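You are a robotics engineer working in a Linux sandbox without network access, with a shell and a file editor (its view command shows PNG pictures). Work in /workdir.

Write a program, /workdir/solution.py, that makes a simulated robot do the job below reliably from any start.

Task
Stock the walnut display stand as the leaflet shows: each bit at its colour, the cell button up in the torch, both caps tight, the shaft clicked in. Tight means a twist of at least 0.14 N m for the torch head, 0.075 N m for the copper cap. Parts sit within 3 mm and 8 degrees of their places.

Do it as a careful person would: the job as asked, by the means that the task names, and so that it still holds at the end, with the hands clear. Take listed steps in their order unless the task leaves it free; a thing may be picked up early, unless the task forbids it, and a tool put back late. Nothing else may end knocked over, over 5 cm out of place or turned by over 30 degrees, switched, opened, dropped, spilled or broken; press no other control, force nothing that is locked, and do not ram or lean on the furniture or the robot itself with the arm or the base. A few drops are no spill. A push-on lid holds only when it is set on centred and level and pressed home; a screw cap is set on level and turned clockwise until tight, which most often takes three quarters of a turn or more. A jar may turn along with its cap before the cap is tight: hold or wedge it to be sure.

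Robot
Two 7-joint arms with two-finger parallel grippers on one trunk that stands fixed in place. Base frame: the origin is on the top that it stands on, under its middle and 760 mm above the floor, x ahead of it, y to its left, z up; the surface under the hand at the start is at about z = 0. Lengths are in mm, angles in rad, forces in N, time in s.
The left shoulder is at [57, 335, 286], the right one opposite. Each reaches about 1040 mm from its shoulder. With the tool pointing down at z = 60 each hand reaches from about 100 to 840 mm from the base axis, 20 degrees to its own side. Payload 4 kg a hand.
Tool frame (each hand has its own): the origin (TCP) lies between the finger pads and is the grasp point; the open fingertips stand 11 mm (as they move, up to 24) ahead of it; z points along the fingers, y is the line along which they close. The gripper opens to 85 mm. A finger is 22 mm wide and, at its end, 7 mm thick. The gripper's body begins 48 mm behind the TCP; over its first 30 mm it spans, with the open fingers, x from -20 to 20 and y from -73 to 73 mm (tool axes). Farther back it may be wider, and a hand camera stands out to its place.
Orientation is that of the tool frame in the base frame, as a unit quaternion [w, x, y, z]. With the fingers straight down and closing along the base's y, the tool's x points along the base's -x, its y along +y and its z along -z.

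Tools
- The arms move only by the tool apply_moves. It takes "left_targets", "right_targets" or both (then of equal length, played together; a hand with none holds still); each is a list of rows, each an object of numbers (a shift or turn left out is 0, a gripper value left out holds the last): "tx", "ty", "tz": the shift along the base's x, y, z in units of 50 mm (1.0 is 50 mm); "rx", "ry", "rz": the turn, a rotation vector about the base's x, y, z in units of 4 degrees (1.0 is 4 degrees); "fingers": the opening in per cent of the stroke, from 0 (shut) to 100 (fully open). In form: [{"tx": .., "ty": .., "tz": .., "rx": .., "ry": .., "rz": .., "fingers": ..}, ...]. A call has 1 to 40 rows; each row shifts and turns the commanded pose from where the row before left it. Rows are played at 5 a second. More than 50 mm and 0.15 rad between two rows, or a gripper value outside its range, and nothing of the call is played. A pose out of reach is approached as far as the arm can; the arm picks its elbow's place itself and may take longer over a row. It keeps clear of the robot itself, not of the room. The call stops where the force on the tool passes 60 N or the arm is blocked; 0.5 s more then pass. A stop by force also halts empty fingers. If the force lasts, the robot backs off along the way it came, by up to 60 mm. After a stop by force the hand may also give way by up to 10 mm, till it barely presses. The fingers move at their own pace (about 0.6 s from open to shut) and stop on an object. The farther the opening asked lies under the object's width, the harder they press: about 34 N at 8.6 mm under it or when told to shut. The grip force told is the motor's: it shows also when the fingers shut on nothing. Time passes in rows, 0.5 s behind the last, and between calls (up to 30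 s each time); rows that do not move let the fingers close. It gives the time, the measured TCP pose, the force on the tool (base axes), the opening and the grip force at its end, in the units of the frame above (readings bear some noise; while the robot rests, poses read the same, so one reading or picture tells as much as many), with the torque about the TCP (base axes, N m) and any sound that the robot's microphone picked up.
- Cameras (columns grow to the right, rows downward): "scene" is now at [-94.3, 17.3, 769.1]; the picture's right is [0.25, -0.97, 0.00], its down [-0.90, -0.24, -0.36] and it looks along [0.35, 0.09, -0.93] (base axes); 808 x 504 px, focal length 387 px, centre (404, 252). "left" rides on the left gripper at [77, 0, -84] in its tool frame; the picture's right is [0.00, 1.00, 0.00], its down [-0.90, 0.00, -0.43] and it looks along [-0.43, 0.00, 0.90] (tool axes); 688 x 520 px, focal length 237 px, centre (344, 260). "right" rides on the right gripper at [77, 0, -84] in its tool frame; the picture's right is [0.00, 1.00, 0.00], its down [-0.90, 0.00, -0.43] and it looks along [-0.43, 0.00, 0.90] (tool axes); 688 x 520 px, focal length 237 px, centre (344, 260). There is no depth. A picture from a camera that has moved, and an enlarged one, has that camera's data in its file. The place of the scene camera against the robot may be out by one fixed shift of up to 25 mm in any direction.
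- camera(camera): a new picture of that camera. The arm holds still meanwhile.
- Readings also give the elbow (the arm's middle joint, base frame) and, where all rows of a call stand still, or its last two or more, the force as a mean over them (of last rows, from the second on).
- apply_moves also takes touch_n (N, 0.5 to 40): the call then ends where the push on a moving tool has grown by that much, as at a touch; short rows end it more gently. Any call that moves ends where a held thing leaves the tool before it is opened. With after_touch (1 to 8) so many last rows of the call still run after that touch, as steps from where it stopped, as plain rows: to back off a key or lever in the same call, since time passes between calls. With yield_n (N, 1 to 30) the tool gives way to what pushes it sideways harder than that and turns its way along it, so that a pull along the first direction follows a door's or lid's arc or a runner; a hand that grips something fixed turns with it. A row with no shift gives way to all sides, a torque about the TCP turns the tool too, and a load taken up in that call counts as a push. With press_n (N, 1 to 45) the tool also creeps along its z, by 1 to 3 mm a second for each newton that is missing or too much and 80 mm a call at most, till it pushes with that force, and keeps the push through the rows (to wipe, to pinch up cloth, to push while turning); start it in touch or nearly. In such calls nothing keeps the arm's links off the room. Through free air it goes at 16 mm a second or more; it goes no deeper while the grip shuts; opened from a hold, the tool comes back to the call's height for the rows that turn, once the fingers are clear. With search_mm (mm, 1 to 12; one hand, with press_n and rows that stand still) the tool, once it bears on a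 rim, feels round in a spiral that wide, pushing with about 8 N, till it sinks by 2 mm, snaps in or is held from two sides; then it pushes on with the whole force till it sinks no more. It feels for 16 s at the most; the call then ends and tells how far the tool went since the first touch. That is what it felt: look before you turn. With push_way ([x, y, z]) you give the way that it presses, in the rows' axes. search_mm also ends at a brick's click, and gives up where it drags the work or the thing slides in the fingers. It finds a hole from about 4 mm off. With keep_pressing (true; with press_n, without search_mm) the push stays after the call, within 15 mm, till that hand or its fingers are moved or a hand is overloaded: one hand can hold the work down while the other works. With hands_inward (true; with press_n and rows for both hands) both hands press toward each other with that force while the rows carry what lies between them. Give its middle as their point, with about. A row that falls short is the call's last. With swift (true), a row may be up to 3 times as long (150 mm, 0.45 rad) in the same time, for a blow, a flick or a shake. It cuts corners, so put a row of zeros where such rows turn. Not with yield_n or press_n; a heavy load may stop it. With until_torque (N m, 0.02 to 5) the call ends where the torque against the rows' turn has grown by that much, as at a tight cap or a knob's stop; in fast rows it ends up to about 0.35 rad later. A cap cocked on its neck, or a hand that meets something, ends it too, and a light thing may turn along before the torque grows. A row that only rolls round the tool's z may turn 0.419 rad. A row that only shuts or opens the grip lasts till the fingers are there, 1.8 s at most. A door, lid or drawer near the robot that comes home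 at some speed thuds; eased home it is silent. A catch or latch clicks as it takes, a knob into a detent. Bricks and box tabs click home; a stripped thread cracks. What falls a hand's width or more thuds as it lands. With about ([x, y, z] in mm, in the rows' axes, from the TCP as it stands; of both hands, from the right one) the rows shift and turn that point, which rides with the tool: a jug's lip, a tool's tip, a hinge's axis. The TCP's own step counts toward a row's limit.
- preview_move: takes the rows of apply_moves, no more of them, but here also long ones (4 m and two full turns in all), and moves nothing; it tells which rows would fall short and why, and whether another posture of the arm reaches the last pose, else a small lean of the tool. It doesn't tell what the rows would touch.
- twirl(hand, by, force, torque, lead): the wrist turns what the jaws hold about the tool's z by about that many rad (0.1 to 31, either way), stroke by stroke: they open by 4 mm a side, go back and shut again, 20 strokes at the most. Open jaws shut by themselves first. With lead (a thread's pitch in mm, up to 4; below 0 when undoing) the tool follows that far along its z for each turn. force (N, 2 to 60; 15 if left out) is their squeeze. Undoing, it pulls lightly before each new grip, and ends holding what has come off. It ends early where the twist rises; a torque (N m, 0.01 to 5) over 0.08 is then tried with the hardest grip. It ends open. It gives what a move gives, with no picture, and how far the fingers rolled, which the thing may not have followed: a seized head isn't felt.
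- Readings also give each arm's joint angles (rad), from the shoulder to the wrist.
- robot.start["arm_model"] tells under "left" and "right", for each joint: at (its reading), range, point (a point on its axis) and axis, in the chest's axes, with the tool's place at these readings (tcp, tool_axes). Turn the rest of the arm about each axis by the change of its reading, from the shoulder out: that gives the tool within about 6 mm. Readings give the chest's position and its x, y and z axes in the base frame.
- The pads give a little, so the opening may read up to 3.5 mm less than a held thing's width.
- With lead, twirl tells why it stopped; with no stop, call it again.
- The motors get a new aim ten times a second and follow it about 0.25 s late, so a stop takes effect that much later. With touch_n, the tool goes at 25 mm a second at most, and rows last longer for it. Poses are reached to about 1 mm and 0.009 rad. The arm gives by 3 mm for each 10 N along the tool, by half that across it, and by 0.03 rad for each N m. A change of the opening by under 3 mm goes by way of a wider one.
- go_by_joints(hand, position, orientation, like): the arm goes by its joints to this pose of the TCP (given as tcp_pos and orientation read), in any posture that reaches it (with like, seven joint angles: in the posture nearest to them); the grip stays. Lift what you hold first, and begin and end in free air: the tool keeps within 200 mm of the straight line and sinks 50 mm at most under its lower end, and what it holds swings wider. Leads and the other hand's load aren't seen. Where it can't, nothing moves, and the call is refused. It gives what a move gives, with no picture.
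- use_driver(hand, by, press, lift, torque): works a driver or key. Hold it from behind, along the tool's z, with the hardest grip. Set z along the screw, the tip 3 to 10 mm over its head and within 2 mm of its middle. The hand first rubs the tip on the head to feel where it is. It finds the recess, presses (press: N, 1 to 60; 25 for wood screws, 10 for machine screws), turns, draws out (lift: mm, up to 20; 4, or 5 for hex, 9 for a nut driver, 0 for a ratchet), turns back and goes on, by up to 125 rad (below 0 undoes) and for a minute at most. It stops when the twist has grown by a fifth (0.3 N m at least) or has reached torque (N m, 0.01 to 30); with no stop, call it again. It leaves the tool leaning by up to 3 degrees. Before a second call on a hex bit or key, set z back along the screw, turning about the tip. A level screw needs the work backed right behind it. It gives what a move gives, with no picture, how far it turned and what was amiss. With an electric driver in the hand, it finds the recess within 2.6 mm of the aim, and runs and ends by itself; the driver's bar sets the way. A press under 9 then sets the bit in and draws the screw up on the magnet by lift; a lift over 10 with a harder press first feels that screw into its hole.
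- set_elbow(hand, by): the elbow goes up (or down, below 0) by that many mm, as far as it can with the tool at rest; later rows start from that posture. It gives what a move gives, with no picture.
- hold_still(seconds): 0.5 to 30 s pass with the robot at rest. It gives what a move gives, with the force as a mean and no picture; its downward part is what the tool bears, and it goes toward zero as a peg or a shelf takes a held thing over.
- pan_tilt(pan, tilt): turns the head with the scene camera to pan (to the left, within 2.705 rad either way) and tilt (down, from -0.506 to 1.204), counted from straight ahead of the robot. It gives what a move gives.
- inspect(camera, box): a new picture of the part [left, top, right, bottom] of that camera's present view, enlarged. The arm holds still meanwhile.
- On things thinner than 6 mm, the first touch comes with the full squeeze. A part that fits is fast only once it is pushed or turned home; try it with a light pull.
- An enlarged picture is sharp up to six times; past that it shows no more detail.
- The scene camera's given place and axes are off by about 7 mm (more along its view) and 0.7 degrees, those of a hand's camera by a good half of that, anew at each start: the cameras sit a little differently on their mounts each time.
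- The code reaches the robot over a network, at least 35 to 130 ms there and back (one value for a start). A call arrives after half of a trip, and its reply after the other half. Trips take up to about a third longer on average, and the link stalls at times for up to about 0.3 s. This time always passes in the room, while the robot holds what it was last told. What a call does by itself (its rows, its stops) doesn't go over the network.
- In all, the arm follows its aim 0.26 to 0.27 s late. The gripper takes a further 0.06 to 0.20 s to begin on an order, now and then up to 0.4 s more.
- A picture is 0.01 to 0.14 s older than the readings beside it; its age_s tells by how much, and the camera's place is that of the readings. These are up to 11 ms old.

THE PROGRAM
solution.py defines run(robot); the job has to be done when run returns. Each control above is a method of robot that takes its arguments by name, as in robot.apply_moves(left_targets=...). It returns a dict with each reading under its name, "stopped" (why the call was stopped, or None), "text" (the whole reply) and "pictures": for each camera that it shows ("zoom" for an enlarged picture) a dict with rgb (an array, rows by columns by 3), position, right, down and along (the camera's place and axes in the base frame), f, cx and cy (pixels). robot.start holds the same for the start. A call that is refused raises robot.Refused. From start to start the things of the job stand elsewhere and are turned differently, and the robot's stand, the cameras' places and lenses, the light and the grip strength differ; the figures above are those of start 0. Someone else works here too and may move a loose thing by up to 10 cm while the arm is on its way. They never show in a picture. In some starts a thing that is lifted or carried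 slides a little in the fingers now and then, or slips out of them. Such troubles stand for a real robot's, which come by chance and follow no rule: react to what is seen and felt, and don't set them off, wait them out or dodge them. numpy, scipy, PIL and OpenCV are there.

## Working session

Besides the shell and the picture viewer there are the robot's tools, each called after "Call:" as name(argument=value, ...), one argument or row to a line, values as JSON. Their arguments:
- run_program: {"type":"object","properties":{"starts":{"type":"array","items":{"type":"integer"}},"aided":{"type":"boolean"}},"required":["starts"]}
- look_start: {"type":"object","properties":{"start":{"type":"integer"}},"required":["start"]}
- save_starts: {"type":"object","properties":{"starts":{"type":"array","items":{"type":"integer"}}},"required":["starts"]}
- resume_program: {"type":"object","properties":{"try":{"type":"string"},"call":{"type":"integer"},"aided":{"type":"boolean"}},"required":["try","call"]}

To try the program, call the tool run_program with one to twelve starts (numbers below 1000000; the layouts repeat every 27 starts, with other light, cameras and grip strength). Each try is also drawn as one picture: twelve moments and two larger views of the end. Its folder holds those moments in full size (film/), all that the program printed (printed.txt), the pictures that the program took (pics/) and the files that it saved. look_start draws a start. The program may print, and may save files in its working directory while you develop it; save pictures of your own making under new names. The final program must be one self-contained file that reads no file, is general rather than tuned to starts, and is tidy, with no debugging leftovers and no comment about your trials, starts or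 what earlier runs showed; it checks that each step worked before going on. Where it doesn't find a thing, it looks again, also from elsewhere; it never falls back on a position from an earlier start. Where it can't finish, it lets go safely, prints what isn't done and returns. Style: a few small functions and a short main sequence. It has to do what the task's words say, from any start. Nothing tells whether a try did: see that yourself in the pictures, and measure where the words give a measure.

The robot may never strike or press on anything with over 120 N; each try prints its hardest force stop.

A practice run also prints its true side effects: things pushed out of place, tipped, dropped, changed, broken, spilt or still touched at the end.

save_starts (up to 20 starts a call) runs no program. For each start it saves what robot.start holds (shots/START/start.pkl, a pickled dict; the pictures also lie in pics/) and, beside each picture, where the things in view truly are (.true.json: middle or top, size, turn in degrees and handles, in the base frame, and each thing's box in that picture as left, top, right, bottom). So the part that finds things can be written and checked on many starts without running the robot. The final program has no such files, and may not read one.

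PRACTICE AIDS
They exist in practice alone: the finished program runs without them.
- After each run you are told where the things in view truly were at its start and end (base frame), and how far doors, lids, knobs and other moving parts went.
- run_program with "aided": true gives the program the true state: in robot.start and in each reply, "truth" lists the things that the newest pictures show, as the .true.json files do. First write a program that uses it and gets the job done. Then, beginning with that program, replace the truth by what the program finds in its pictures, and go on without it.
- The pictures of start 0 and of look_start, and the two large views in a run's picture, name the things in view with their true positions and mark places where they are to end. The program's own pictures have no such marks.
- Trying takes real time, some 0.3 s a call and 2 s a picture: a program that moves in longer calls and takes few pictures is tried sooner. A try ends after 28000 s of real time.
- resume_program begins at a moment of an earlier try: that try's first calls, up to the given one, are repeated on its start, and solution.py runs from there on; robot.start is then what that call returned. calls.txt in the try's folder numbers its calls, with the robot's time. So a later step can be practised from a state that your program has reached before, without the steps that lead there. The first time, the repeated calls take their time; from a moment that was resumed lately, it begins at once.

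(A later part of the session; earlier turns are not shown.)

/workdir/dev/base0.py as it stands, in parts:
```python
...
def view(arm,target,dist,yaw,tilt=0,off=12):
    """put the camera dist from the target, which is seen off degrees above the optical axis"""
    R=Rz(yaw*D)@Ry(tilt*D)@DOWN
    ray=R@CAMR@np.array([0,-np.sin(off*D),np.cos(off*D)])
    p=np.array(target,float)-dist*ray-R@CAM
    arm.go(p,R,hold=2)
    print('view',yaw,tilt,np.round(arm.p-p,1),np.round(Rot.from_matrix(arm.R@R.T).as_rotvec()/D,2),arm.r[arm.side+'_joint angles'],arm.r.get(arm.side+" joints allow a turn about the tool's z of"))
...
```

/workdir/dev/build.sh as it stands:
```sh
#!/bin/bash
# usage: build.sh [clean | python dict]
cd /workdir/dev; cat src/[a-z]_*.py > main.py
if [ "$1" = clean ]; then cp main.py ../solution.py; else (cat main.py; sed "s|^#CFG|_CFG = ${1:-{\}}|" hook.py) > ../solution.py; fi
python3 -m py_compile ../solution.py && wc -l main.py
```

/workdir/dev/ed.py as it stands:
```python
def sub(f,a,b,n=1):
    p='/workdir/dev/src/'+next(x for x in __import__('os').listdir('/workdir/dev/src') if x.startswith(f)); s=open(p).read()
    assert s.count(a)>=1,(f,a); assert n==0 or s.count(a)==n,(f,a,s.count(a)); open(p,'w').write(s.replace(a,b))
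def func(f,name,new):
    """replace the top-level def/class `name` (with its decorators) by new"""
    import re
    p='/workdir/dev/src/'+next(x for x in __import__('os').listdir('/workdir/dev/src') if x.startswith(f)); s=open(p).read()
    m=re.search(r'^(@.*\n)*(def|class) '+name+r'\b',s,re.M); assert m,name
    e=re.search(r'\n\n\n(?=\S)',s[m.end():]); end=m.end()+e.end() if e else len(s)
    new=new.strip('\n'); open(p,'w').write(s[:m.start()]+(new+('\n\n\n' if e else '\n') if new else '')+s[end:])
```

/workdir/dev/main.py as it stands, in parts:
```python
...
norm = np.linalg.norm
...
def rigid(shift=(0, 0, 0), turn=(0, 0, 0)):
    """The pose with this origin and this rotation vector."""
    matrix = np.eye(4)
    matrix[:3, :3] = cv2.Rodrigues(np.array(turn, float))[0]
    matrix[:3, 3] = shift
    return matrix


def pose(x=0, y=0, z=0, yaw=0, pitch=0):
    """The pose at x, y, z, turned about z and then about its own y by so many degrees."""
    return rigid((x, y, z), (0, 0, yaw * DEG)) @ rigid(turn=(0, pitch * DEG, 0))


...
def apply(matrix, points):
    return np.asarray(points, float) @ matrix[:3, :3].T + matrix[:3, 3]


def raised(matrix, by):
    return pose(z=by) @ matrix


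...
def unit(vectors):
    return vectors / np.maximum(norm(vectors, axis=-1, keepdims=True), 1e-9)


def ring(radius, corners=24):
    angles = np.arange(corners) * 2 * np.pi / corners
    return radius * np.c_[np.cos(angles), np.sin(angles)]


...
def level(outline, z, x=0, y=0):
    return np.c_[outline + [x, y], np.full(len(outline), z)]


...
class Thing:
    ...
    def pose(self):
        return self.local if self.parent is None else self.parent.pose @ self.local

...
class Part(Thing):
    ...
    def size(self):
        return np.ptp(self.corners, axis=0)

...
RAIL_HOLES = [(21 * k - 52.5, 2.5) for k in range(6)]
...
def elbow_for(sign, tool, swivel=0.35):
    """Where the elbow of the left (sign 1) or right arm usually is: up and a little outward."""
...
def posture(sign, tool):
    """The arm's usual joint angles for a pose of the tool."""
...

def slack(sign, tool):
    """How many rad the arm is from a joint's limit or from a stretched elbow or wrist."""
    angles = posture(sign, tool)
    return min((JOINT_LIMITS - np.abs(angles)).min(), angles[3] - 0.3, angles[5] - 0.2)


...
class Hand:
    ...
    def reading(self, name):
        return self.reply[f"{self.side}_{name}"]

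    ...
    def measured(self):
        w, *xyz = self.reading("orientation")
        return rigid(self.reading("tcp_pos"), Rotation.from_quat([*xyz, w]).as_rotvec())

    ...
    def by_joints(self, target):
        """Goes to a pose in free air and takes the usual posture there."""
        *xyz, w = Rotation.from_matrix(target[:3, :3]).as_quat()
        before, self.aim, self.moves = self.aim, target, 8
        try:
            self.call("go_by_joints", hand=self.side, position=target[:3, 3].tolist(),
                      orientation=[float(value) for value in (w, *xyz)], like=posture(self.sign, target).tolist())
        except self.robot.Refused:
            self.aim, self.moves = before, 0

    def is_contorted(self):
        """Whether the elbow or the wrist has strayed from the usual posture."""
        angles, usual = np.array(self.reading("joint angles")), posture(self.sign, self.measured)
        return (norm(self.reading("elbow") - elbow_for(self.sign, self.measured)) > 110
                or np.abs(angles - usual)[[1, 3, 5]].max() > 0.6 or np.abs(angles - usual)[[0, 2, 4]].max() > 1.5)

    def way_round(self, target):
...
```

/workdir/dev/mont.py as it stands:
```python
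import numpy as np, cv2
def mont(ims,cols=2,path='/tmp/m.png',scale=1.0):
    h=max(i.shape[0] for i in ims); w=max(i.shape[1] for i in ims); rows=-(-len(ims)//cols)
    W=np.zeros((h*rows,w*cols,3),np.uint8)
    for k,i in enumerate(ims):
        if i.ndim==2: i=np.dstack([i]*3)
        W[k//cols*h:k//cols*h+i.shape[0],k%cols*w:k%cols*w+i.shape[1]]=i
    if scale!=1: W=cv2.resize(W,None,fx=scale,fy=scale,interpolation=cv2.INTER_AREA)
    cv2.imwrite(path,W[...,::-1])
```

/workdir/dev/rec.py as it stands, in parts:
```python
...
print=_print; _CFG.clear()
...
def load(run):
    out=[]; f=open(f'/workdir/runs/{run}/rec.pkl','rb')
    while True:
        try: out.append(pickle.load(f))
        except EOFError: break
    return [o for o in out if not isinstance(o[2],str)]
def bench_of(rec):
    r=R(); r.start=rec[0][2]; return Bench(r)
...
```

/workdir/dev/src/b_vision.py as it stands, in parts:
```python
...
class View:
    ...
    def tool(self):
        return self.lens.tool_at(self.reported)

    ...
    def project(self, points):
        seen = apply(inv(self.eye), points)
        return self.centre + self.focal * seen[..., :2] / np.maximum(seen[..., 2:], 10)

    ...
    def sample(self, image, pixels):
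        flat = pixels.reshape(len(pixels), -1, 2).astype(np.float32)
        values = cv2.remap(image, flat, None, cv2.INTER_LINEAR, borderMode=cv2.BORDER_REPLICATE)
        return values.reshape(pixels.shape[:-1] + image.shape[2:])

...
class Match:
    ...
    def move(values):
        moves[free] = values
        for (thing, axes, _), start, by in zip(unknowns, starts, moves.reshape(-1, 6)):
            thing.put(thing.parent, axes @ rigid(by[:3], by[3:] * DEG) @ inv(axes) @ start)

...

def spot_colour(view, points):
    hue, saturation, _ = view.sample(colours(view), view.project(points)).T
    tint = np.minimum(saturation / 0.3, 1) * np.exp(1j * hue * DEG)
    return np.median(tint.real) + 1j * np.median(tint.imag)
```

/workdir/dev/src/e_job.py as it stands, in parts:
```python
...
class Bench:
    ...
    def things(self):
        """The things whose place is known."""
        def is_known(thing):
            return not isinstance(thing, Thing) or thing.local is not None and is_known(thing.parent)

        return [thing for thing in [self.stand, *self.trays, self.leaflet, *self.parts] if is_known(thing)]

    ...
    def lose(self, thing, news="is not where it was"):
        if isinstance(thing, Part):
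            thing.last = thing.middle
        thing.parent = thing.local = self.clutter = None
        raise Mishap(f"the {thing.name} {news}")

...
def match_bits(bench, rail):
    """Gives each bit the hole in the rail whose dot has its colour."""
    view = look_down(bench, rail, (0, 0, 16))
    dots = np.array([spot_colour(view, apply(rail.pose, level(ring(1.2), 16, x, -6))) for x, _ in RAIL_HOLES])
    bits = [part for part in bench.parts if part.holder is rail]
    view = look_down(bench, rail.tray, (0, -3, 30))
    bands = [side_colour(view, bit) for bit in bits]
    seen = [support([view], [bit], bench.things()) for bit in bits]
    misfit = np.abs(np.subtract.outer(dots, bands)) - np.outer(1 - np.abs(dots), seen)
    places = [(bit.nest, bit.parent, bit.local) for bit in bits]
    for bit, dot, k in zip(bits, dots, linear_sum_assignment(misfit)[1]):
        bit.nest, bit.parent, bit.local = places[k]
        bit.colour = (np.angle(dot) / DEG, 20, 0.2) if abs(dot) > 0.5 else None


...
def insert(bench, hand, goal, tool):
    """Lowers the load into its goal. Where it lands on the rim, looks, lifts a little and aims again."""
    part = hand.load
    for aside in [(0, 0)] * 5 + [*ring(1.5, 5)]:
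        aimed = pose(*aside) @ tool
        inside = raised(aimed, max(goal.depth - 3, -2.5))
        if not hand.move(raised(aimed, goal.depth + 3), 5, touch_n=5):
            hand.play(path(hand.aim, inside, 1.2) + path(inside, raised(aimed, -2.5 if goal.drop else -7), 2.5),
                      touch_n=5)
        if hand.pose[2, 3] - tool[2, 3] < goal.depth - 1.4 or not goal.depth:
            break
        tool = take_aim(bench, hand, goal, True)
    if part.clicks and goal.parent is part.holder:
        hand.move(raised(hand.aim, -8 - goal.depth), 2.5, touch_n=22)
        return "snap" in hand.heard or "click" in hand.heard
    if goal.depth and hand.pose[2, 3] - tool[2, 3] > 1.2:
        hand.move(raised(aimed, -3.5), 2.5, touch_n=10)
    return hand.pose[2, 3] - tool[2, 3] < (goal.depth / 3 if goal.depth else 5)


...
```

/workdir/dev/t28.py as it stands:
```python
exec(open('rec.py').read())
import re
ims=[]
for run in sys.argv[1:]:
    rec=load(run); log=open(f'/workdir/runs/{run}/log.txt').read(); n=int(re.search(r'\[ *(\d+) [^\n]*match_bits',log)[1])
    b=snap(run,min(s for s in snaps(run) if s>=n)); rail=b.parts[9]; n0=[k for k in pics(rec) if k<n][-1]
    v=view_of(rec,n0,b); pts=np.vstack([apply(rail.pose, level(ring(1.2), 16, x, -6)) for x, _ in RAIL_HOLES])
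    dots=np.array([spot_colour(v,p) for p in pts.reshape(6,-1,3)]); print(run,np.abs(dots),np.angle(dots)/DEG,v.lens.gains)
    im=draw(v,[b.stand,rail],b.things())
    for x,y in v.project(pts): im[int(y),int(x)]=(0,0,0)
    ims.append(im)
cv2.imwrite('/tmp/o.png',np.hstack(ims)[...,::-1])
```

```bash
cd /workdir/dev; python3 - <<'E'
from ed import *
sub('e','''    if goal.depth and hand.pose[2, 3] - tool[2, 3] > 1.2:
        hand.move(raised(aimed, -3.5), 2.5, touch_n=10)
''','''    overhang = (part.middle - hand.pose[:3, 3]) * [1, 1, 0]
    if goal.depth and norm(overhang) > 25 and part.size[0] > 100:   # draws its far end off the rim
        aimed = rigid(-2 * unit(overhang)) @ aimed
        hand.move(rigid(-2 * unit(overhang)) @ hand.aim, 1, touch_n=3)
    if goal.depth and hand.pose[2, 3] - tool[2, 3] > 1.2:
        hand.move(raised(aimed, -3.5), 2.5, touch_n=10)
''')
sub('e','''    dots = np.array([spot_colour(view, apply(rail.pose, level(ring(1.2), 16, x, -6))) for x, _ in RAIL_HOLES])
''','''    dots = np.array([dot_colour(view, rail, x) for x, _ in RAIL_HOLES])
''')
sub('b','''def spot_colour(view, points):''','''def dot_colour(view, rail, x):
    """The same for the bright dot beside one of the rail's holes."""
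    points = apply(rail.pose, level(np.mgrid[-7:8, -2:3].reshape(2, -1).T, 16, x, -6))
    return spot_colour(view, points[np.argsort(-view.sample(view.rgb, view.project(points)).max(1))[:15]])


def spot_colour(view, points):''')
E
./build.sh "{'maxbad':8}"; sed -i 's/dots=np.array(\[spot_colour(v,p) for p in pts.reshape(6,-1,3)\])/dots=np.array([dot_colour(v,rail,x) for x,_ in RAIL_HOLES])/' t28.py; python3 t28.py 023_start66 023_start79 023_start77 023_start70 020_start61 020_start63| head; n=$(grep "PRINT green bit" ../runs/023_start77/log.txt | head -1 | cut -c2-4);  W=330 ./lg 023_start77 $((n-16)) $((n)) | grep -v 'slide\|refit\|support\|take_aim'
```

```text
1980 main.py
023_start66 [1.   1.   1.   1.   1.   0.11] [   3.95   20.85   46.12  120.49 -139.04 -122.42] [0.93 0.99 1.1 ]
023_start79 [1.   1.   1.   1.   1.   0.21] [   3.94   16.39   43.62  124.15 -136.79 -132.74] [0.91 0.98 1.13]
023_start77 [1.   1.   1.   0.77 1.   0.38] [  -3.92   19.67   50.42  130.7  -132.59 -142.29] [0.94 0.99 1.09]
023_start70 [1.   1.   1.   0.97 1.   0.3 ] [   3.44   19.44   47.94  123.97 -136.66 -132.27] [0.95 0.97 1.08]
020_start61 [1.   1.   1.   0.97 1.   0.23] [   2.52   20.08   44.63  131.24 -136.97 -137.42] [0.93 0.98 1.1 ]
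020_start63 [1.   1.   1.   0.91 1.   0.18] [   3.19   21.07   43.93  128.84 -136.37 -126.71] [1.   0.96 1.04]
[315 730.0] r 22 [255.4,264.7,126.4] F [0.5,1.1,-0.5] o 35.1 j7 1.9 
[318 731.6] r 3 [255.7,264.9,90.6] F [-0.7,-0.6,-0.5] o 15.1 j7 1.9 
[319 733.8] r 8 {'touch_n': 4} [256.5,264.1,51.6] F [-0.1,0.3,0.1] o 15.1 j7 1.9 
[320 734.8] r 1 [256.5,264.0,51.4] F [-0.5,-0.4,-0.9] o 5.9 j7 1.9 
[321 736.8] r 3 [256.9,264.6,70.7] F [0.2,-0.3,0.0] o 5.9 j7 1.9 
[322 738.5] r 5 [256.6,263.9,234.2] F [-0.7,-0.2,0.3] o 5.9 j7 1.8 
[322 738.5] REFUSED go_by_joints it found no way there; nothing moved
[323 741.5] r 12 [206.0,-48.1,165.6] F [-0.9,0.1,0.4] o 5.9 j7 3.1 right hand out of reach,approached as far as the arm can: row 11 (row 11: joint 3,7 at its end (1 is at the shoulder); short by 11.0 mm and 0.052 rad)
[324 742.7] r 3 [205.9,-48.2,254.9] F [0.3,0.1,-0.4] o 5.9 j7 3.1 
[324 742.7] REFUSED go_by_joints it found no way there; nothing moved
[325 743.9] r 2 [205.5,-47.9,324.1] F [0.5,0.2,-1.1] o 5.9 j7 3.1 
[325 743.9] REFUSED go_by_joints it found no way there; nothing moved
[326 747.2] r 12 [255.9,265.4,98.2] F [-0.5,0.8,-0.4] o 5.9 j7 1.9 
[327 747.2] fit_load green bit 0.48 moved [ 0.29 -0.07 0.12] [-0.02 -0.03 -0. ]
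[328 749.7] r 7 {'touch_n': 5} [256.4,263.5,67.3] F [0.0,-0.1,-0.4] o 5.9 j7 1.9 
[329 752.7] r 12 {'touch_n': 5} [257.0,264.1,51.2] F [0.1,-0.1,-0.5] o 5.9 j7 2.0 @ 12: TOUCH
[329 752.7] insert green bit True off [ 0.8 -0.02 -0.1 ] depth 13.3
[330 753.7] r 1 [256.8,264.2,51.1] F [0.0,-0.9,-0.4] o 15.9 j7 2.0 
[331 755.5] r 6 [256.8,264.5,126.8] F [-0.7,0.1,0.5] o 15.9 j7 1.9 
[331 755.5] PRINT green bit: the right hand cannot get there
```

```bash
cd /workdir/dev; cat > t31.py <<'E'
exec(open('rec.py').read())
run,side,a,z=sys.argv[1],sys.argv[2],int(sys.argv[3]),int(sys.argv[4]); rec=load(run); b=bench_of(rec); h=next(h for h in b.hands if h.side==side); last=None
np.set_printoptions(precision=1,sign=' ',floatmode='fixed')
for n in range(a,min(z,len(rec))):
    name,kw,r=rec[n]
    if name in('inspect','preview_move') or not(kw.get('hand')==side or side+'_targets' in kw): continue
    h.reply=r; j=np.array(h.reading('joint angles'))
    if last is None or np.abs(j-last).max()>.35 or name=='go_by_joints':
        print(n,name[:5],h.measured[:3,3].round().astype(int),j,posture(h.sign,h.measured),'el',(np.array(h.reading('elbow'))-elbow_for(h.sign,h.measured)).round().astype(int),int(h.is_contorted())); last=j
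E
python3 t31.py 023_start77 right 180 352 | tail -32
```

```text
198 apply [ 318 -280  168] [-0.9  0.8 -1.5  2.1  0.6  1.2  1.7] [-0.7  0.4 -0.9  2.1  0.1  1.0  2.3] el [  51 -132  -85] 1
206 go_by [ 318 -279  230] [-0.9  0.3 -1.1  2.0  0.1  1.2  2.3] [-0.9  0.3 -1.1  2.0  0.1  1.2  2.3] el [-3 -7 -3] 0
207 apply [ 187   44  157] [ 0.5  0.8 -1.0  1.7  0.5  1.2  1.9] [ 0.7  0.6 -0.6  1.7  0.1  1.1  2.2] el [ 82 -20 -42] 0
216 apply [ 335 -305  146] [-0.4  0.2 -0.5  2.3  0.2  0.7  1.3] [-0.8  0.3 -1.1  2.3  0.4  0.8  1.0] el [-15  61  14] 0
223 apply [ 203   88  134] [ 0.6  0.8 -1.1  1.8  0.8  1.1  2.4] [ 0.8  0.6 -0.6  1.8  0.4  0.9  2.7] el [101 -13 -54] 1
233 go_by [ 202   89  219] [ 0.8  0.5 -0.7  1.6  0.4  1.1  2.7] [ 0.8  0.5 -0.7  1.6  0.3  1.1  2.8] el [10 -1  0] 0
234 apply [ 210  186  124] [ 1.3  0.7  0.0  1.4 -0.0  1.0  0.3] [ 1.0  0.8 -0.5  1.4  0.4  1.1 -0.0] el [-73  23  18] 0
241 apply [209 -37  99] [ 0.7  0.5 -0.6  2.2  0.4  0.6  2.8] [ 0.6  0.5 -0.7  2.2  0.5  0.7  2.7] el [-21  10  11] 0
250 apply [ 289 -520  332] [-0.6 -0.0  0.1  1.8  0.0  1.4  1.2] [-2.2  0.2 -1.8  1.8  0.2  1.4  0.9] el [ 47  81  11] 1
314 go_by [ 290 -519  400] [-2.2  0.2 -1.7  1.6  0.2  1.6  1.0] [-2.3  0.2 -1.9  1.6  0.2  1.6  0.9] el [  9  14   0] 0
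315 apply [ 255  265  126] [-1.8 -0.9 -2.6  1.1 -0.7  1.3  1.9] [ 0.9  0.9 -0.4  1.1  0.1  1.1  1.4] el [-128   65   -3] 1
323 apply [206 -48 166] [-2.1 -0.4 -3.1  1.9 -0.1  1.1  3.1] [ 0.5  0.5 -0.7  1.9  0.3  1.1  2.6] el [-107   51   16] 1
325 apply [206 -48 324] [-2.0 -0.2 -3.0  1.6 -0.0  1.6  3.1] [ 0.4  0.3 -0.9  1.6  0.2  1.6  2.7] el [-102   45   13] 1
326 apply [ 256  265   98] [-1.8 -1.0 -2.6  1.1 -0.8  1.3  1.9] [ 0.9  1.0 -0.4  1.1  0.1  1.1  1.4] el [-135   69   -3] 1
335 apply [ 246  264  128] [-1.5 -0.8 -2.5  1.3 -0.3  0.9  2.6] [ 1.1  0.8 -0.5  1.3  0.7  1.0  1.9] el [-169   40   -7] 1
343 apply [200 -58 121] [-1.3 -0.8 -1.9  2.0 -0.6  1.2  0.9] [ 0.6  0.6 -0.7  2.0  0.4  1.0 -0.3] el [-269  163  -66] 1
```

```bash
cd /workdir/dev; cat > t32.py <<'E'
exec(open('rec.py').read())
import re,glob
np.set_printoptions(precision=1,sign=' ',floatmode='fixed')
for path in sorted(glob.glob('/workdir/runs/023_*/log.txt')):
    run=path.split('/')[-2]; log=open(path).read(); rec=load(run); b=bench_of(rec); last=-99; out=0
    for m in re.finditer(r'\[ *(\d+) [^\n]*REFUSED go_by',log):
        n=int(m[1]); k=max(i for i in range(n+1) if rec[i][0] not in('inspect','preview_move')); kw=rec[k][1]; h=next(h for h in b.hands if kw.get('hand')==h.side or h.side+'_targets' in kw); h.reply=rec[k][2]
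        if n-last>40 and out<4: out+=1; print(run[-2:],n,h.side[0],h.measured[:3,3].round().astype(int),np.array(h.reading('joint angles')),posture(h.sign,h.measured))
        last=n
E
python3 t32.py | head -30
```

```text
66 120 r [ 358 -256  226] [-2.2 -0.6 -1.8  1.9 -0.6  1.5  0.1] [-0.6  0.4 -0.9  1.9  0.1  1.2 -0.9]
66 228 r [ 236  131  248] [-1.6 -0.5 -2.5  1.4 -0.3  1.3  1.4] [ 0.8  0.6 -0.6  1.4  0.3  1.3  0.8]
66 292 r [ 148  237  196] [-1.4 -0.6 -2.5  1.5 -0.5  0.9  0.7] [ 1.0  0.6 -0.6  1.5  0.4  0.9 -0.1]
66 461 l [ 167 -170  189] [-1.5 -0.6 -2.6  1.4 -0.3  1.2 -0.3] [ 1.0  0.6 -0.6  1.4  0.4  1.2 -0.8]
70 252 l [ 218 -205  197] [-1.6 -0.7 -2.6  1.2 -0.4  1.3  0.1] [ 1.0  0.7 -0.5  1.2  0.3  1.3 -0.5]
70 372 r [ 159  214  175] [-1.5 -0.7 -2.6  1.3 -0.4  1.2  0.5] [ 1.1  0.7 -0.5  1.3  0.3  1.2 -0.1]
70 511 l [ 169 -172  192] [-1.6 -0.6 -2.8  1.4 -0.2  1.1  2.8] [ 1.0  0.6 -0.6  1.4  0.4  1.2  2.3]
71 22 r [ 261  123  244] [-1.8 -0.5 -2.7  1.4 -0.2  1.3  2.6] [ 0.8  0.6 -0.6  1.4  0.3  1.3  2.1]
71 64 r [ 260  122  244] [-1.8 -0.5 -2.7  1.4 -0.2  1.3  2.6] [ 0.8  0.6 -0.6  1.4  0.3  1.3  2.1]
71 106 r [ 261  122  244] [-1.7 -0.5 -2.6  1.4 -0.3  1.3  2.6] [ 0.8  0.6 -0.6  1.4  0.3  1.3  2.1]
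73 36 l [ 243 -116  244] [-1.7 -0.5 -2.7  1.5 -0.2  1.2  2.7] [ 0.8  0.5 -0.6  1.4  0.3  1.3  2.2]
73 91 r [ 324  203  246] [-1.8 -0.8 -2.6  1.0 -0.4  1.5  1.4] [ 0.9  0.8 -0.5  0.9  0.3  1.5  0.9]
73 156 l [ 214 -309  197] [-1.7 -1.0 -2.6  0.7 -0.4  1.6 -0.1] [ 1.2  1.0 -0.4  0.6  0.3  1.5 -0.4]
73 315 r [ 192  170  206] [-1.6 -0.6 -2.6  1.4 -0.3  1.2  1.6] [ 1.0  0.6 -0.6  1.4  0.3  1.2  1.0]
75 157 r [ 479 -266  234] [ 0.1  0.9 -0.1  0.9 -0.0  2.1 -0.1] [-0.1  1.0 -0.4  0.9  0.1  2.1 -0.3]
75 389 l [ 285 -256  210] [-1.8 -0.9 -2.6  0.8 -0.4  1.5  0.6] [ 1.1  0.9 -0.4  0.8  0.3  1.5  0.2]
77 322 r [ 257  264  234] [-1.8 -0.8 -2.6  0.9 -0.7  1.5  1.8] [ 1.0  0.8 -0.4  0.9  0.1  1.4  1.4]
77 403 l [ 215 -221  186] [-1.7 -0.7 -2.8  1.2 -0.2  1.2  2.8] [ 1.1  0.8 -0.5  1.2  0.3  1.3  2.4]
78 20 r [ 240  141  246] [-1.7 -0.5 -2.7  1.4 -0.2  1.3  2.7] [ 0.9  0.6 -0.6  1.4  0.3  1.3  2.2]
78 169 r [ 132   96  224] [-1.4 -0.4 -2.6  1.7 -0.3  1.1  2.4] [ 0.9  0.5 -0.7  1.6  0.3  1.2  1.8]
78 275 l [ 341 -416  252] [-2.1 -1.1 -2.5  0.5 -1.3  1.4  1.3] [ 0.9  1.1 -0.4  0.5 -0.3  1.2  1.1]
78 318 r [ 201  326  202] [-1.7 -1.0 -2.6  0.5 -0.5  1.6  0.4] [ 1.3  1.1 -0.4  0.5  0.3  1.6  0.1]
79 138 l [ 118 -154  226] [-1.1 -0.5 -2.6  1.6  0.2  1.0  1.8] [ 1.3  0.5 -0.7  1.6  0.8  1.2  1.2]
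79 629 r [218 -63 228] [-1.6 -0.3 -2.6  1.9  0.0  1.2  0.8] [ 0.5  0.4 -0.9  1.9  0.4  1.3  0.3]
```

```bash
cd /workdir/dev; python3 - <<'E'
from ed import *
sub('a','''def slack(sign, tool):''','''def unwound(angles):
    """Takes out of a posture the opposed turns of joints 1 and 3 that come with an upright upper arm."""
    first, second, third, *others = angles
    if second < 0.45 or third < -1.2:
        return np.array([first - third, second * np.cos(third), 0, *others])
    return angles


def slack(sign, tool):''')
sub('c','''                      orientation=[float(value) for value in (w, *xyz)], like=posture(self.sign, target).tolist())''',
'''                      orientation=[float(value) for value in (w, *xyz)],
                      like=unwound(posture(self.sign, target)).tolist())''')
sub('c','''        angles, usual = np.array(self.reading("joint angles")), posture(self.sign, self.measured)
        return (norm(self.reading("elbow") - elbow_for(self.sign, self.measured)) > 110
                or np.abs(angles - usual)[[1, 3, 5]].max() > 0.6 or np.abs(angles - usual)[[0, 2, 4]].max() > 1.5)
''','''        off = np.abs(self.reading("joint angles") - unwound(posture(self.sign, self.measured)))
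        return (norm(self.reading("elbow") - elbow_for(self.sign, self.measured)) > 160
                or np.any(off[:6] > [1.6, 0.7, 1.6, 0.7, 1.6, 0.7]))
''')
sub('e','''        if isinstance(thing, Part):
            thing.last = thing.middle''','''        if isinstance(thing, Part) and thing in self.things():
            thing.last = thing.middle''')
E
./build.sh "{'maxbad':8}"; n=$(grep "===== token" ../runs/023_start78/log.txt | head -1 | cut -c2-4);  W=230 ./lg 023_start78 $n 999 | grep -v 'slide\|refit\|support\|take_aim' | head -24; grep "Mishap:" ../runs/023_start78/log.txt | head -4; grep "REFUSED apply" -B6 ../runs/023_start75/log.txt | cut -c1-220
```

```text
1989 main.py
[461 1046.8] ===== token
[462 1048.8] l 3 [202.3,122.2,242.2] F [0.0,0.2,0.7] o 53.3 j7 0.5 
[463 1052.8] l go_by 0 [201.9,123.0,242.2] F [-0.3,-0.1,0.5] o 53.3 j7 -0.3 
[464 1056.9] l 11 [288.5,519.3,329.9] F [0.1,0.3,-0.3] o 53.3 j7 1.2 
[466 1056.9] plan_move token right cost 10.1 pick(164.8,-185.9,55.5 z>-90 t165.0 r0) put(213.0,175.4,72.5 z>74 t165.0 r0) span 4.0 to stand drop 0
[467 1058.0] r 2 [291.2,-518.7,398.3] F [0.8,-0.9,0.4] o 16.5 j7 1.2 
[468 1063.8] r go_by 0 [290.8,-519.1,398.7] F [-0.5,0.8,0.7] o 16.5 j7 1.0 
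[469 1066.9] r 12 [166.3,-187.3,125.7] F [0.4,0.2,-0.2] o 32.9 j7 0.6 
[472 1068.7] r 4 [165.5,-186.9,75.3] F [-0.1,-0.4,-0.4] o 12.9 j7 0.7 
[473 1070.1] r 4 {'touch_n': 4} [164.3,-186.4,55.4] F [-0.3,0.7,-0.6] o 12.9 j7 0.8 
[474 1071.1] r 1 [164.2,-186.5,55.5] F [0.7,-0.3,0.3] o 4.0 j7 0.8 
[475 1072.3] r 3 [164.1,-186.5,75.5] F [0.2,0.7,-0.9] o 4.0 j7 0.7 
[476 1074.0] r 4 [164.9,-187.5,199.5] F [0.4,0.2,0.1] o 4.0 j7 0.5 
[476 1074.0] REFUSED go_by_joints it found no way there; nothing moved
[477 1078.7] r 21 [216.5,144.5,137.6] F [-0.2,0.2,-0.9] o 4.0 j7 3.1 right hand out of reach,approached as far as the arm can: row 19 (row 19: joint 3,7 at its end (1 is at the shoulder); short by 11.0 mm and 0.087 rad)
[478 1079.9] r 3 [216.9,143.6,227.9] F [0.2,-0.1,-0.3] o 4.0 j7 3.0 
[478 1079.9] REFUSED go_by_joints it found no way there; nothing moved
[479 1081.1] r 2 [215.8,143.8,297.4] F [0.0,0.7,-1.8] o 4.0 j7 3.0 
[479 1081.1] REFUSED go_by_joints it found no way there; nothing moved
[480 1086.3] r 20 [166.9,-186.7,101.4] F [0.2,0.3,-0.3] o 0.2 j7 0.9 heard: thud | @ 20: the held thing left the tool
[480 1086.3] Traceback (most recent call last):
<run_path>.Mishap: the right hand cannot get there
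During handling of the above exception,another exception occurred:
<run_path>.Mishap: the token slipped out of the fingers
<run_path>.Mishap: the right hand cannot get there
<run_path>.Mishap: the token slipped out of the fingers
[539 1339.0]    r apply 2  [147.5, 229.3, 368.7] F [0.9, -0.4, -0.5] o 6.6 j7 0.5 hardest press of base, trunk or arm so far: 67 N | stops so far: 3
[539 1339.0] REFUSED go_by_joints it found no way there; nothing moved
[540 1340.4]    r apply 9  [162.5, 284.4, 257.6] F [0.6, 0.1, -1.0] o 6.6 j7 0.4 right hand out of reach, approached as far as the arm can: row 4 (row 4: the arm would meet the other arm; short by 20.0 mm and 0.0 rad) | 
[541 1341.6]    r apply 3  [162.9, 285.3, 349.1] F [-1.0, 0.5, 0.1] o 6.6 j7 0.3 hardest press of base, trunk or arm so far: 67 N | stops so far: 3
[541 1341.6] REFUSED go_by_joints it found no way there; nothing moved
[542 1346.0]    r apply 40 {'touch_n': 4} [163.7, 285.9, 259.5] F [0.1, -0.3, 0.3] o 6.6 j7 0.4 right hand out of reach, approached as far as the arm can: row 19 (row 19: the arm would meet the other arm; short by 4.0 mm
[542 1346.0] REFUSED apply_moves row 1 steps farther than a row can; nothing moved
```

```bash
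cd /workdir; wc -l dev/src/*; cat dev/build.sh; ls runs | tail -12
```

```text
  425 dev/src/a_model.py
  593 dev/src/b_vision.py
  188 dev/src/c_motion.py
  233 dev/src/d_plan.py
  550 dev/src/e_job.py
 1989 total
#!/bin/bash
# usage: build.sh [clean | python dict]
cd /workdir/dev; cat src/[a-z]_*.py > main.py
if [ "$1" = clean ]; then cp main.py ../solution.py; else (cat main.py; sed "s|^#CFG|_CFG = ${1:-{\}}|" hook.py) > ../solution.py; fi
python3 -m py_compile ../solution.py && wc -l main.py
021_start0
021_start63
021_start65
022_start0
023_start66
023_start70
023_start71
023_start73
023_start75
023_start77
023_start78
023_start79
```

```bash
cd /workdir/dev; cat src/c_motion.py
```

```text
# ---------------------------------------------------------------- moving a hand

SLIDE = 33  # how far a load may slide down between the pads on its way


def path(start, end, step=40, whole_turns=0):
    """Poses from start to end, a row apart: a straight line, a swing of the tool's z and a roll."""
    axis = np.cross(start[:3, 2], end[:3, 2])
    swing = unit(axis) * np.arctan2(norm(axis), start[:3, 2] @ end[:3, 2])
    roll = turn_of(inv(rigid(turn=swing) @ start) @ end)[2] + 2 * np.pi * whole_turns
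    shift = (end - start)[:3, 3]
    count = int(np.ceil(max(norm(shift) / step, np.hypot(norm(swing), roll) / 0.145) - 0.01))
    poses = []
    for share in np.arange(1, count + 1) / max(count, 1):
        poses.append(rigid(turn=swing * share) @ start @ rigid(turn=(0, 0, roll * share)))
        poses[-1][:3, 3] = start[:3, 3] + shift * share
    return poses


def rows_through(poses):
    keys = "tx", "ty", "tz", "rx", "ry", "rz"
    return [dict(zip(keys, map(float, [*(b - a)[:3, 3] / 50, *turn_of(b @ inv(a)) / (4 * DEG)])))
            for a, b in zip(poses, poses[1:])]


class Hand:
    """One arm with its gripper and camera.

    pose is where the tool is. aim is where its rows count from: the robot does not tell it, and
    the tool scatters round it, the more so after long rows, so it is averaged over the moves since a stop.
    """

    def __init__(self, robot, side):
        self.robot, self.side, self.sign = robot, side, 1 if side == "left" else -1
        self.lens = Lens(side + " camera", local=LENS)
        self.reply, self.load, self.span, self.parked = robot.start, None, 0, False
        self.pose, self.aim, self.moves, self.heard = self.measured, self.measured, 0, ""
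        self.lens.compare(reported_pose(robot.start["pictures"][side]), self.measured)

    def reading(self, name):
        return self.reply[f"{self.side}_{name}"]

    @property
    def measured(self):
        w, *xyz = self.reading("orientation")
        return rigid(self.reading("tcp_pos"), Rotation.from_quat([*xyz, w]).as_rotvec())

    @property
    def opening(self):
        return self.reading("opening")

    def call(self, control, stride=20, **arguments):
        """Uses a control that ends with a step of about that stride; tells why it stopped, if it did."""
        self.reply = getattr(self.robot, control)(**arguments)
        before, self.pose = self.pose, self.measured
        self.heard += self.reply.get("heard") or ""
        if self.reply["stopped"] or not self.is_at(self.aim):
            self.aim, self.moves = self.pose, 1
        elif norm((self.pose - before)[:3, 3]) > 2:
            weight = 1 / (1 + (stride / 20) ** 2)
            self.moves = min(self.moves + weight, 8)
            self.aim = blend(self.aim, self.pose, weight / self.moves)
        self.check_load()
        return self.reply["stopped"]

    def rows(self, rows, **guard):
        stride = 50 * norm([rows[-1].get(key, 0) for key in ("tx", "ty", "tz")])
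        return self.call("apply_moves", stride, **{self.side + "_targets": rows}, **guard)

    def play(self, poses, opening=None, **guard):
        """Goes through poses; tells why it stopped, if it did."""
        for first in range(0, len(poses), 40):
            rows = rows_through([self.aim, *poses[first:first + 40]])
            if opening is not None:
                rows[len(rows) // 2]["fingers"] = min(opening / 0.85, 100)
            self.aim = poses[first:first + 40][-1]
            if self.rows(rows, **guard):
                return self.reply["stopped"]
        return None

    def move(self, target, step=40, **guard):
        return self.play(path(self.aim, target, step), **guard)

    def grip(self, opening):
        self.rows([{"fingers": min(opening / 0.85, 100)}])

    def check_load(self):
        """Notes the loss of what the hand should hold."""
        if self.load and self.opening < self.span / 2:
            part, self.load = self.load, None
            part.last, part.parent, part.local = part.middle, None, None
            raise Mishap(f"the {part.name} slipped out of the fingers")

    def is_at(self, target):
        off = inv(target) @ self.measured
        return norm(off[:3, 3]) < 6 and norm(turn_of(off)) < 0.04

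    def preview(self, poses):
        return self.robot.preview_move(**{self.side + "_targets": rows_through([self.aim, *poses])})["text"]

    def can_reach(self, target):
        """Whether the robot knows a posture that takes the tool there, clear of its own body."""
        poses = path(self.aim, raised(target, 120), whole_turns=self.way_round(target))[::-4][::-1]
        text = self.preview([*poses, target])
        return "fall short" not in text or "another" in text

    def by_joints(self, target):
        """Goes to a pose in free air and takes the usual posture there."""
        *xyz, w = Rotation.from_matrix(target[:3, :3]).as_quat()
        before, self.aim, self.moves = self.aim, target, 8
        try:
            self.call("go_by_joints", hand=self.side, position=target[:3, 3].tolist(),
                      orientation=[float(value) for value in (w, *xyz)],
                      like=unwound(posture(self.sign, target)).tolist())
        except self.robot.Refused:
            self.aim, self.moves = before, 0

    def is_contorted(self):
        """Whether the elbow or the wrist has strayed from the usual posture."""
        off = np.abs(self.reading("joint angles") - unwound(posture(self.sign, self.measured)))
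        return (norm(self.reading("elbow") - elbow_for(self.sign, self.measured)) > 160
                or np.any(off[:6] > [1.6, 0.7, 1.6, 0.7, 1.6, 0.7]))

    def way_round(self, target):
        """The whole turns to add to the shortest roll so that the wrist stays within its range."""
        wanted = self.sign * (posture(self.sign, target)[6] - self.reading("joint angles")[6])
        return round((wanted - turn_of(inv(self.pose) @ target)[2]) / (2 * np.pi))

    def picture(self, box):
        picture = self.robot.inspect(camera=self.side, box=[int(round(side)) for side in box])["pictures"]["zoom"]
        self.lens.compare(reported_pose(picture), self.measured)
        view = View(picture, self.lens, self.opening)
        self.pose = view.tool
        return view

    def look(self, point, half_width):
        """An enlarged picture of what lies round a point."""
        camera = self.robot.start["pictures"][self.side]
        x, y, z = apply(inv(self.measured @ self.lens.pose), point)
        size = np.array(camera["rgb"].shape[1::-1])
        half = size / 2 * np.clip(2 * camera["f"] * half_width / z / size[0], 1 / 6, 0.99)
        centre = np.clip([camera["cx"] + camera["f"] * x / z, camera["cy"] + camera["f"] * y / z], half, size - half)
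        return self.picture([*centre - half, *centre + half])


def route(hand, target, obstacles):
    """Poses along a low way over to a target that keeps the hand and its load clear of everything."""
    points = hand_points(round(hand.opening))[::3]
    if hand.load:
        slid = raised(hand.pose @ hand.load.local, 10 - SLIDE)
        points = np.vstack([points, apply(inv(hand.pose) @ slid, hand.load.corners)])
    heights = np.array([hand.aim[2, 3], target[2, 3]])
    start, end = raised(hand.aim, heights.min() - heights[0]), raised(target, heights.min() - heights[1])
    straight = [start, *path(start, end, 30 if hand.load else 38, hand.way_round(target))]
    shares, sideways = np.linspace(0, 1, len(straight)), unit(np.cross((end - start)[:3, 3], [0, 0, 1]))
    ways = []
    for bulge in (0, -40, 40, -80, 80) if hand.load and len(straight) > 4 else (0,):
        poses = [rigid(bulge * np.sin(np.pi * share) * sideways) @ where for share, where in zip(shares, straight)]
        rise = obstacles.headroom(np.vstack([apply(where, points) for where in poses]))
        rises = np.interp(shares, (0, 1), np.maximum(heights - heights.min(), rise))
        poses = [raised(where, by) for where, by in zip(poses, rises)]
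        if not bulge or min(slack(hand.sign, where) for where in poses) > 0.15:
            ways.append((max(rise, 0) + abs(bulge) / 3, poses))
    return min(ways, key=lambda way: way[0])[1]


def travel(bench, hand, target, opening=None):
    """Takes a hand up, over and down to a pose in free air."""
    if hand.parked:
        hand.parked, hand.moves = False, 0.2
    obstacles = bench.obstacles()
    if hand.is_contorted():
        hand.move(raised(route(hand, target, obstacles)[0], 70))
        hand.by_joints(hand.aim)
    corners = [hand.aim, *route(hand, target, obstacles), target]
    hand.play([where for start, end in zip(corners, corners[1:]) for where in path(start, end, 45)], opening)
    if not hand.is_at(target):
        way = route(hand, target, obstacles)
        up, over = (raised(end, max(way[0][2, 3], way[-1][2, 3]) + 90 - end[2, 3]) for end in (hand.aim, target))
        hand.move(up)
        hand.by_joints(over)
        if hand.is_at(over):
            hand.play(path(hand.aim, target), opening)
    if not hand.is_at(target):
        bench.failures.append((hand, target, 10))
        raise Mishap(f"the {hand.side} hand cannot get there")
```

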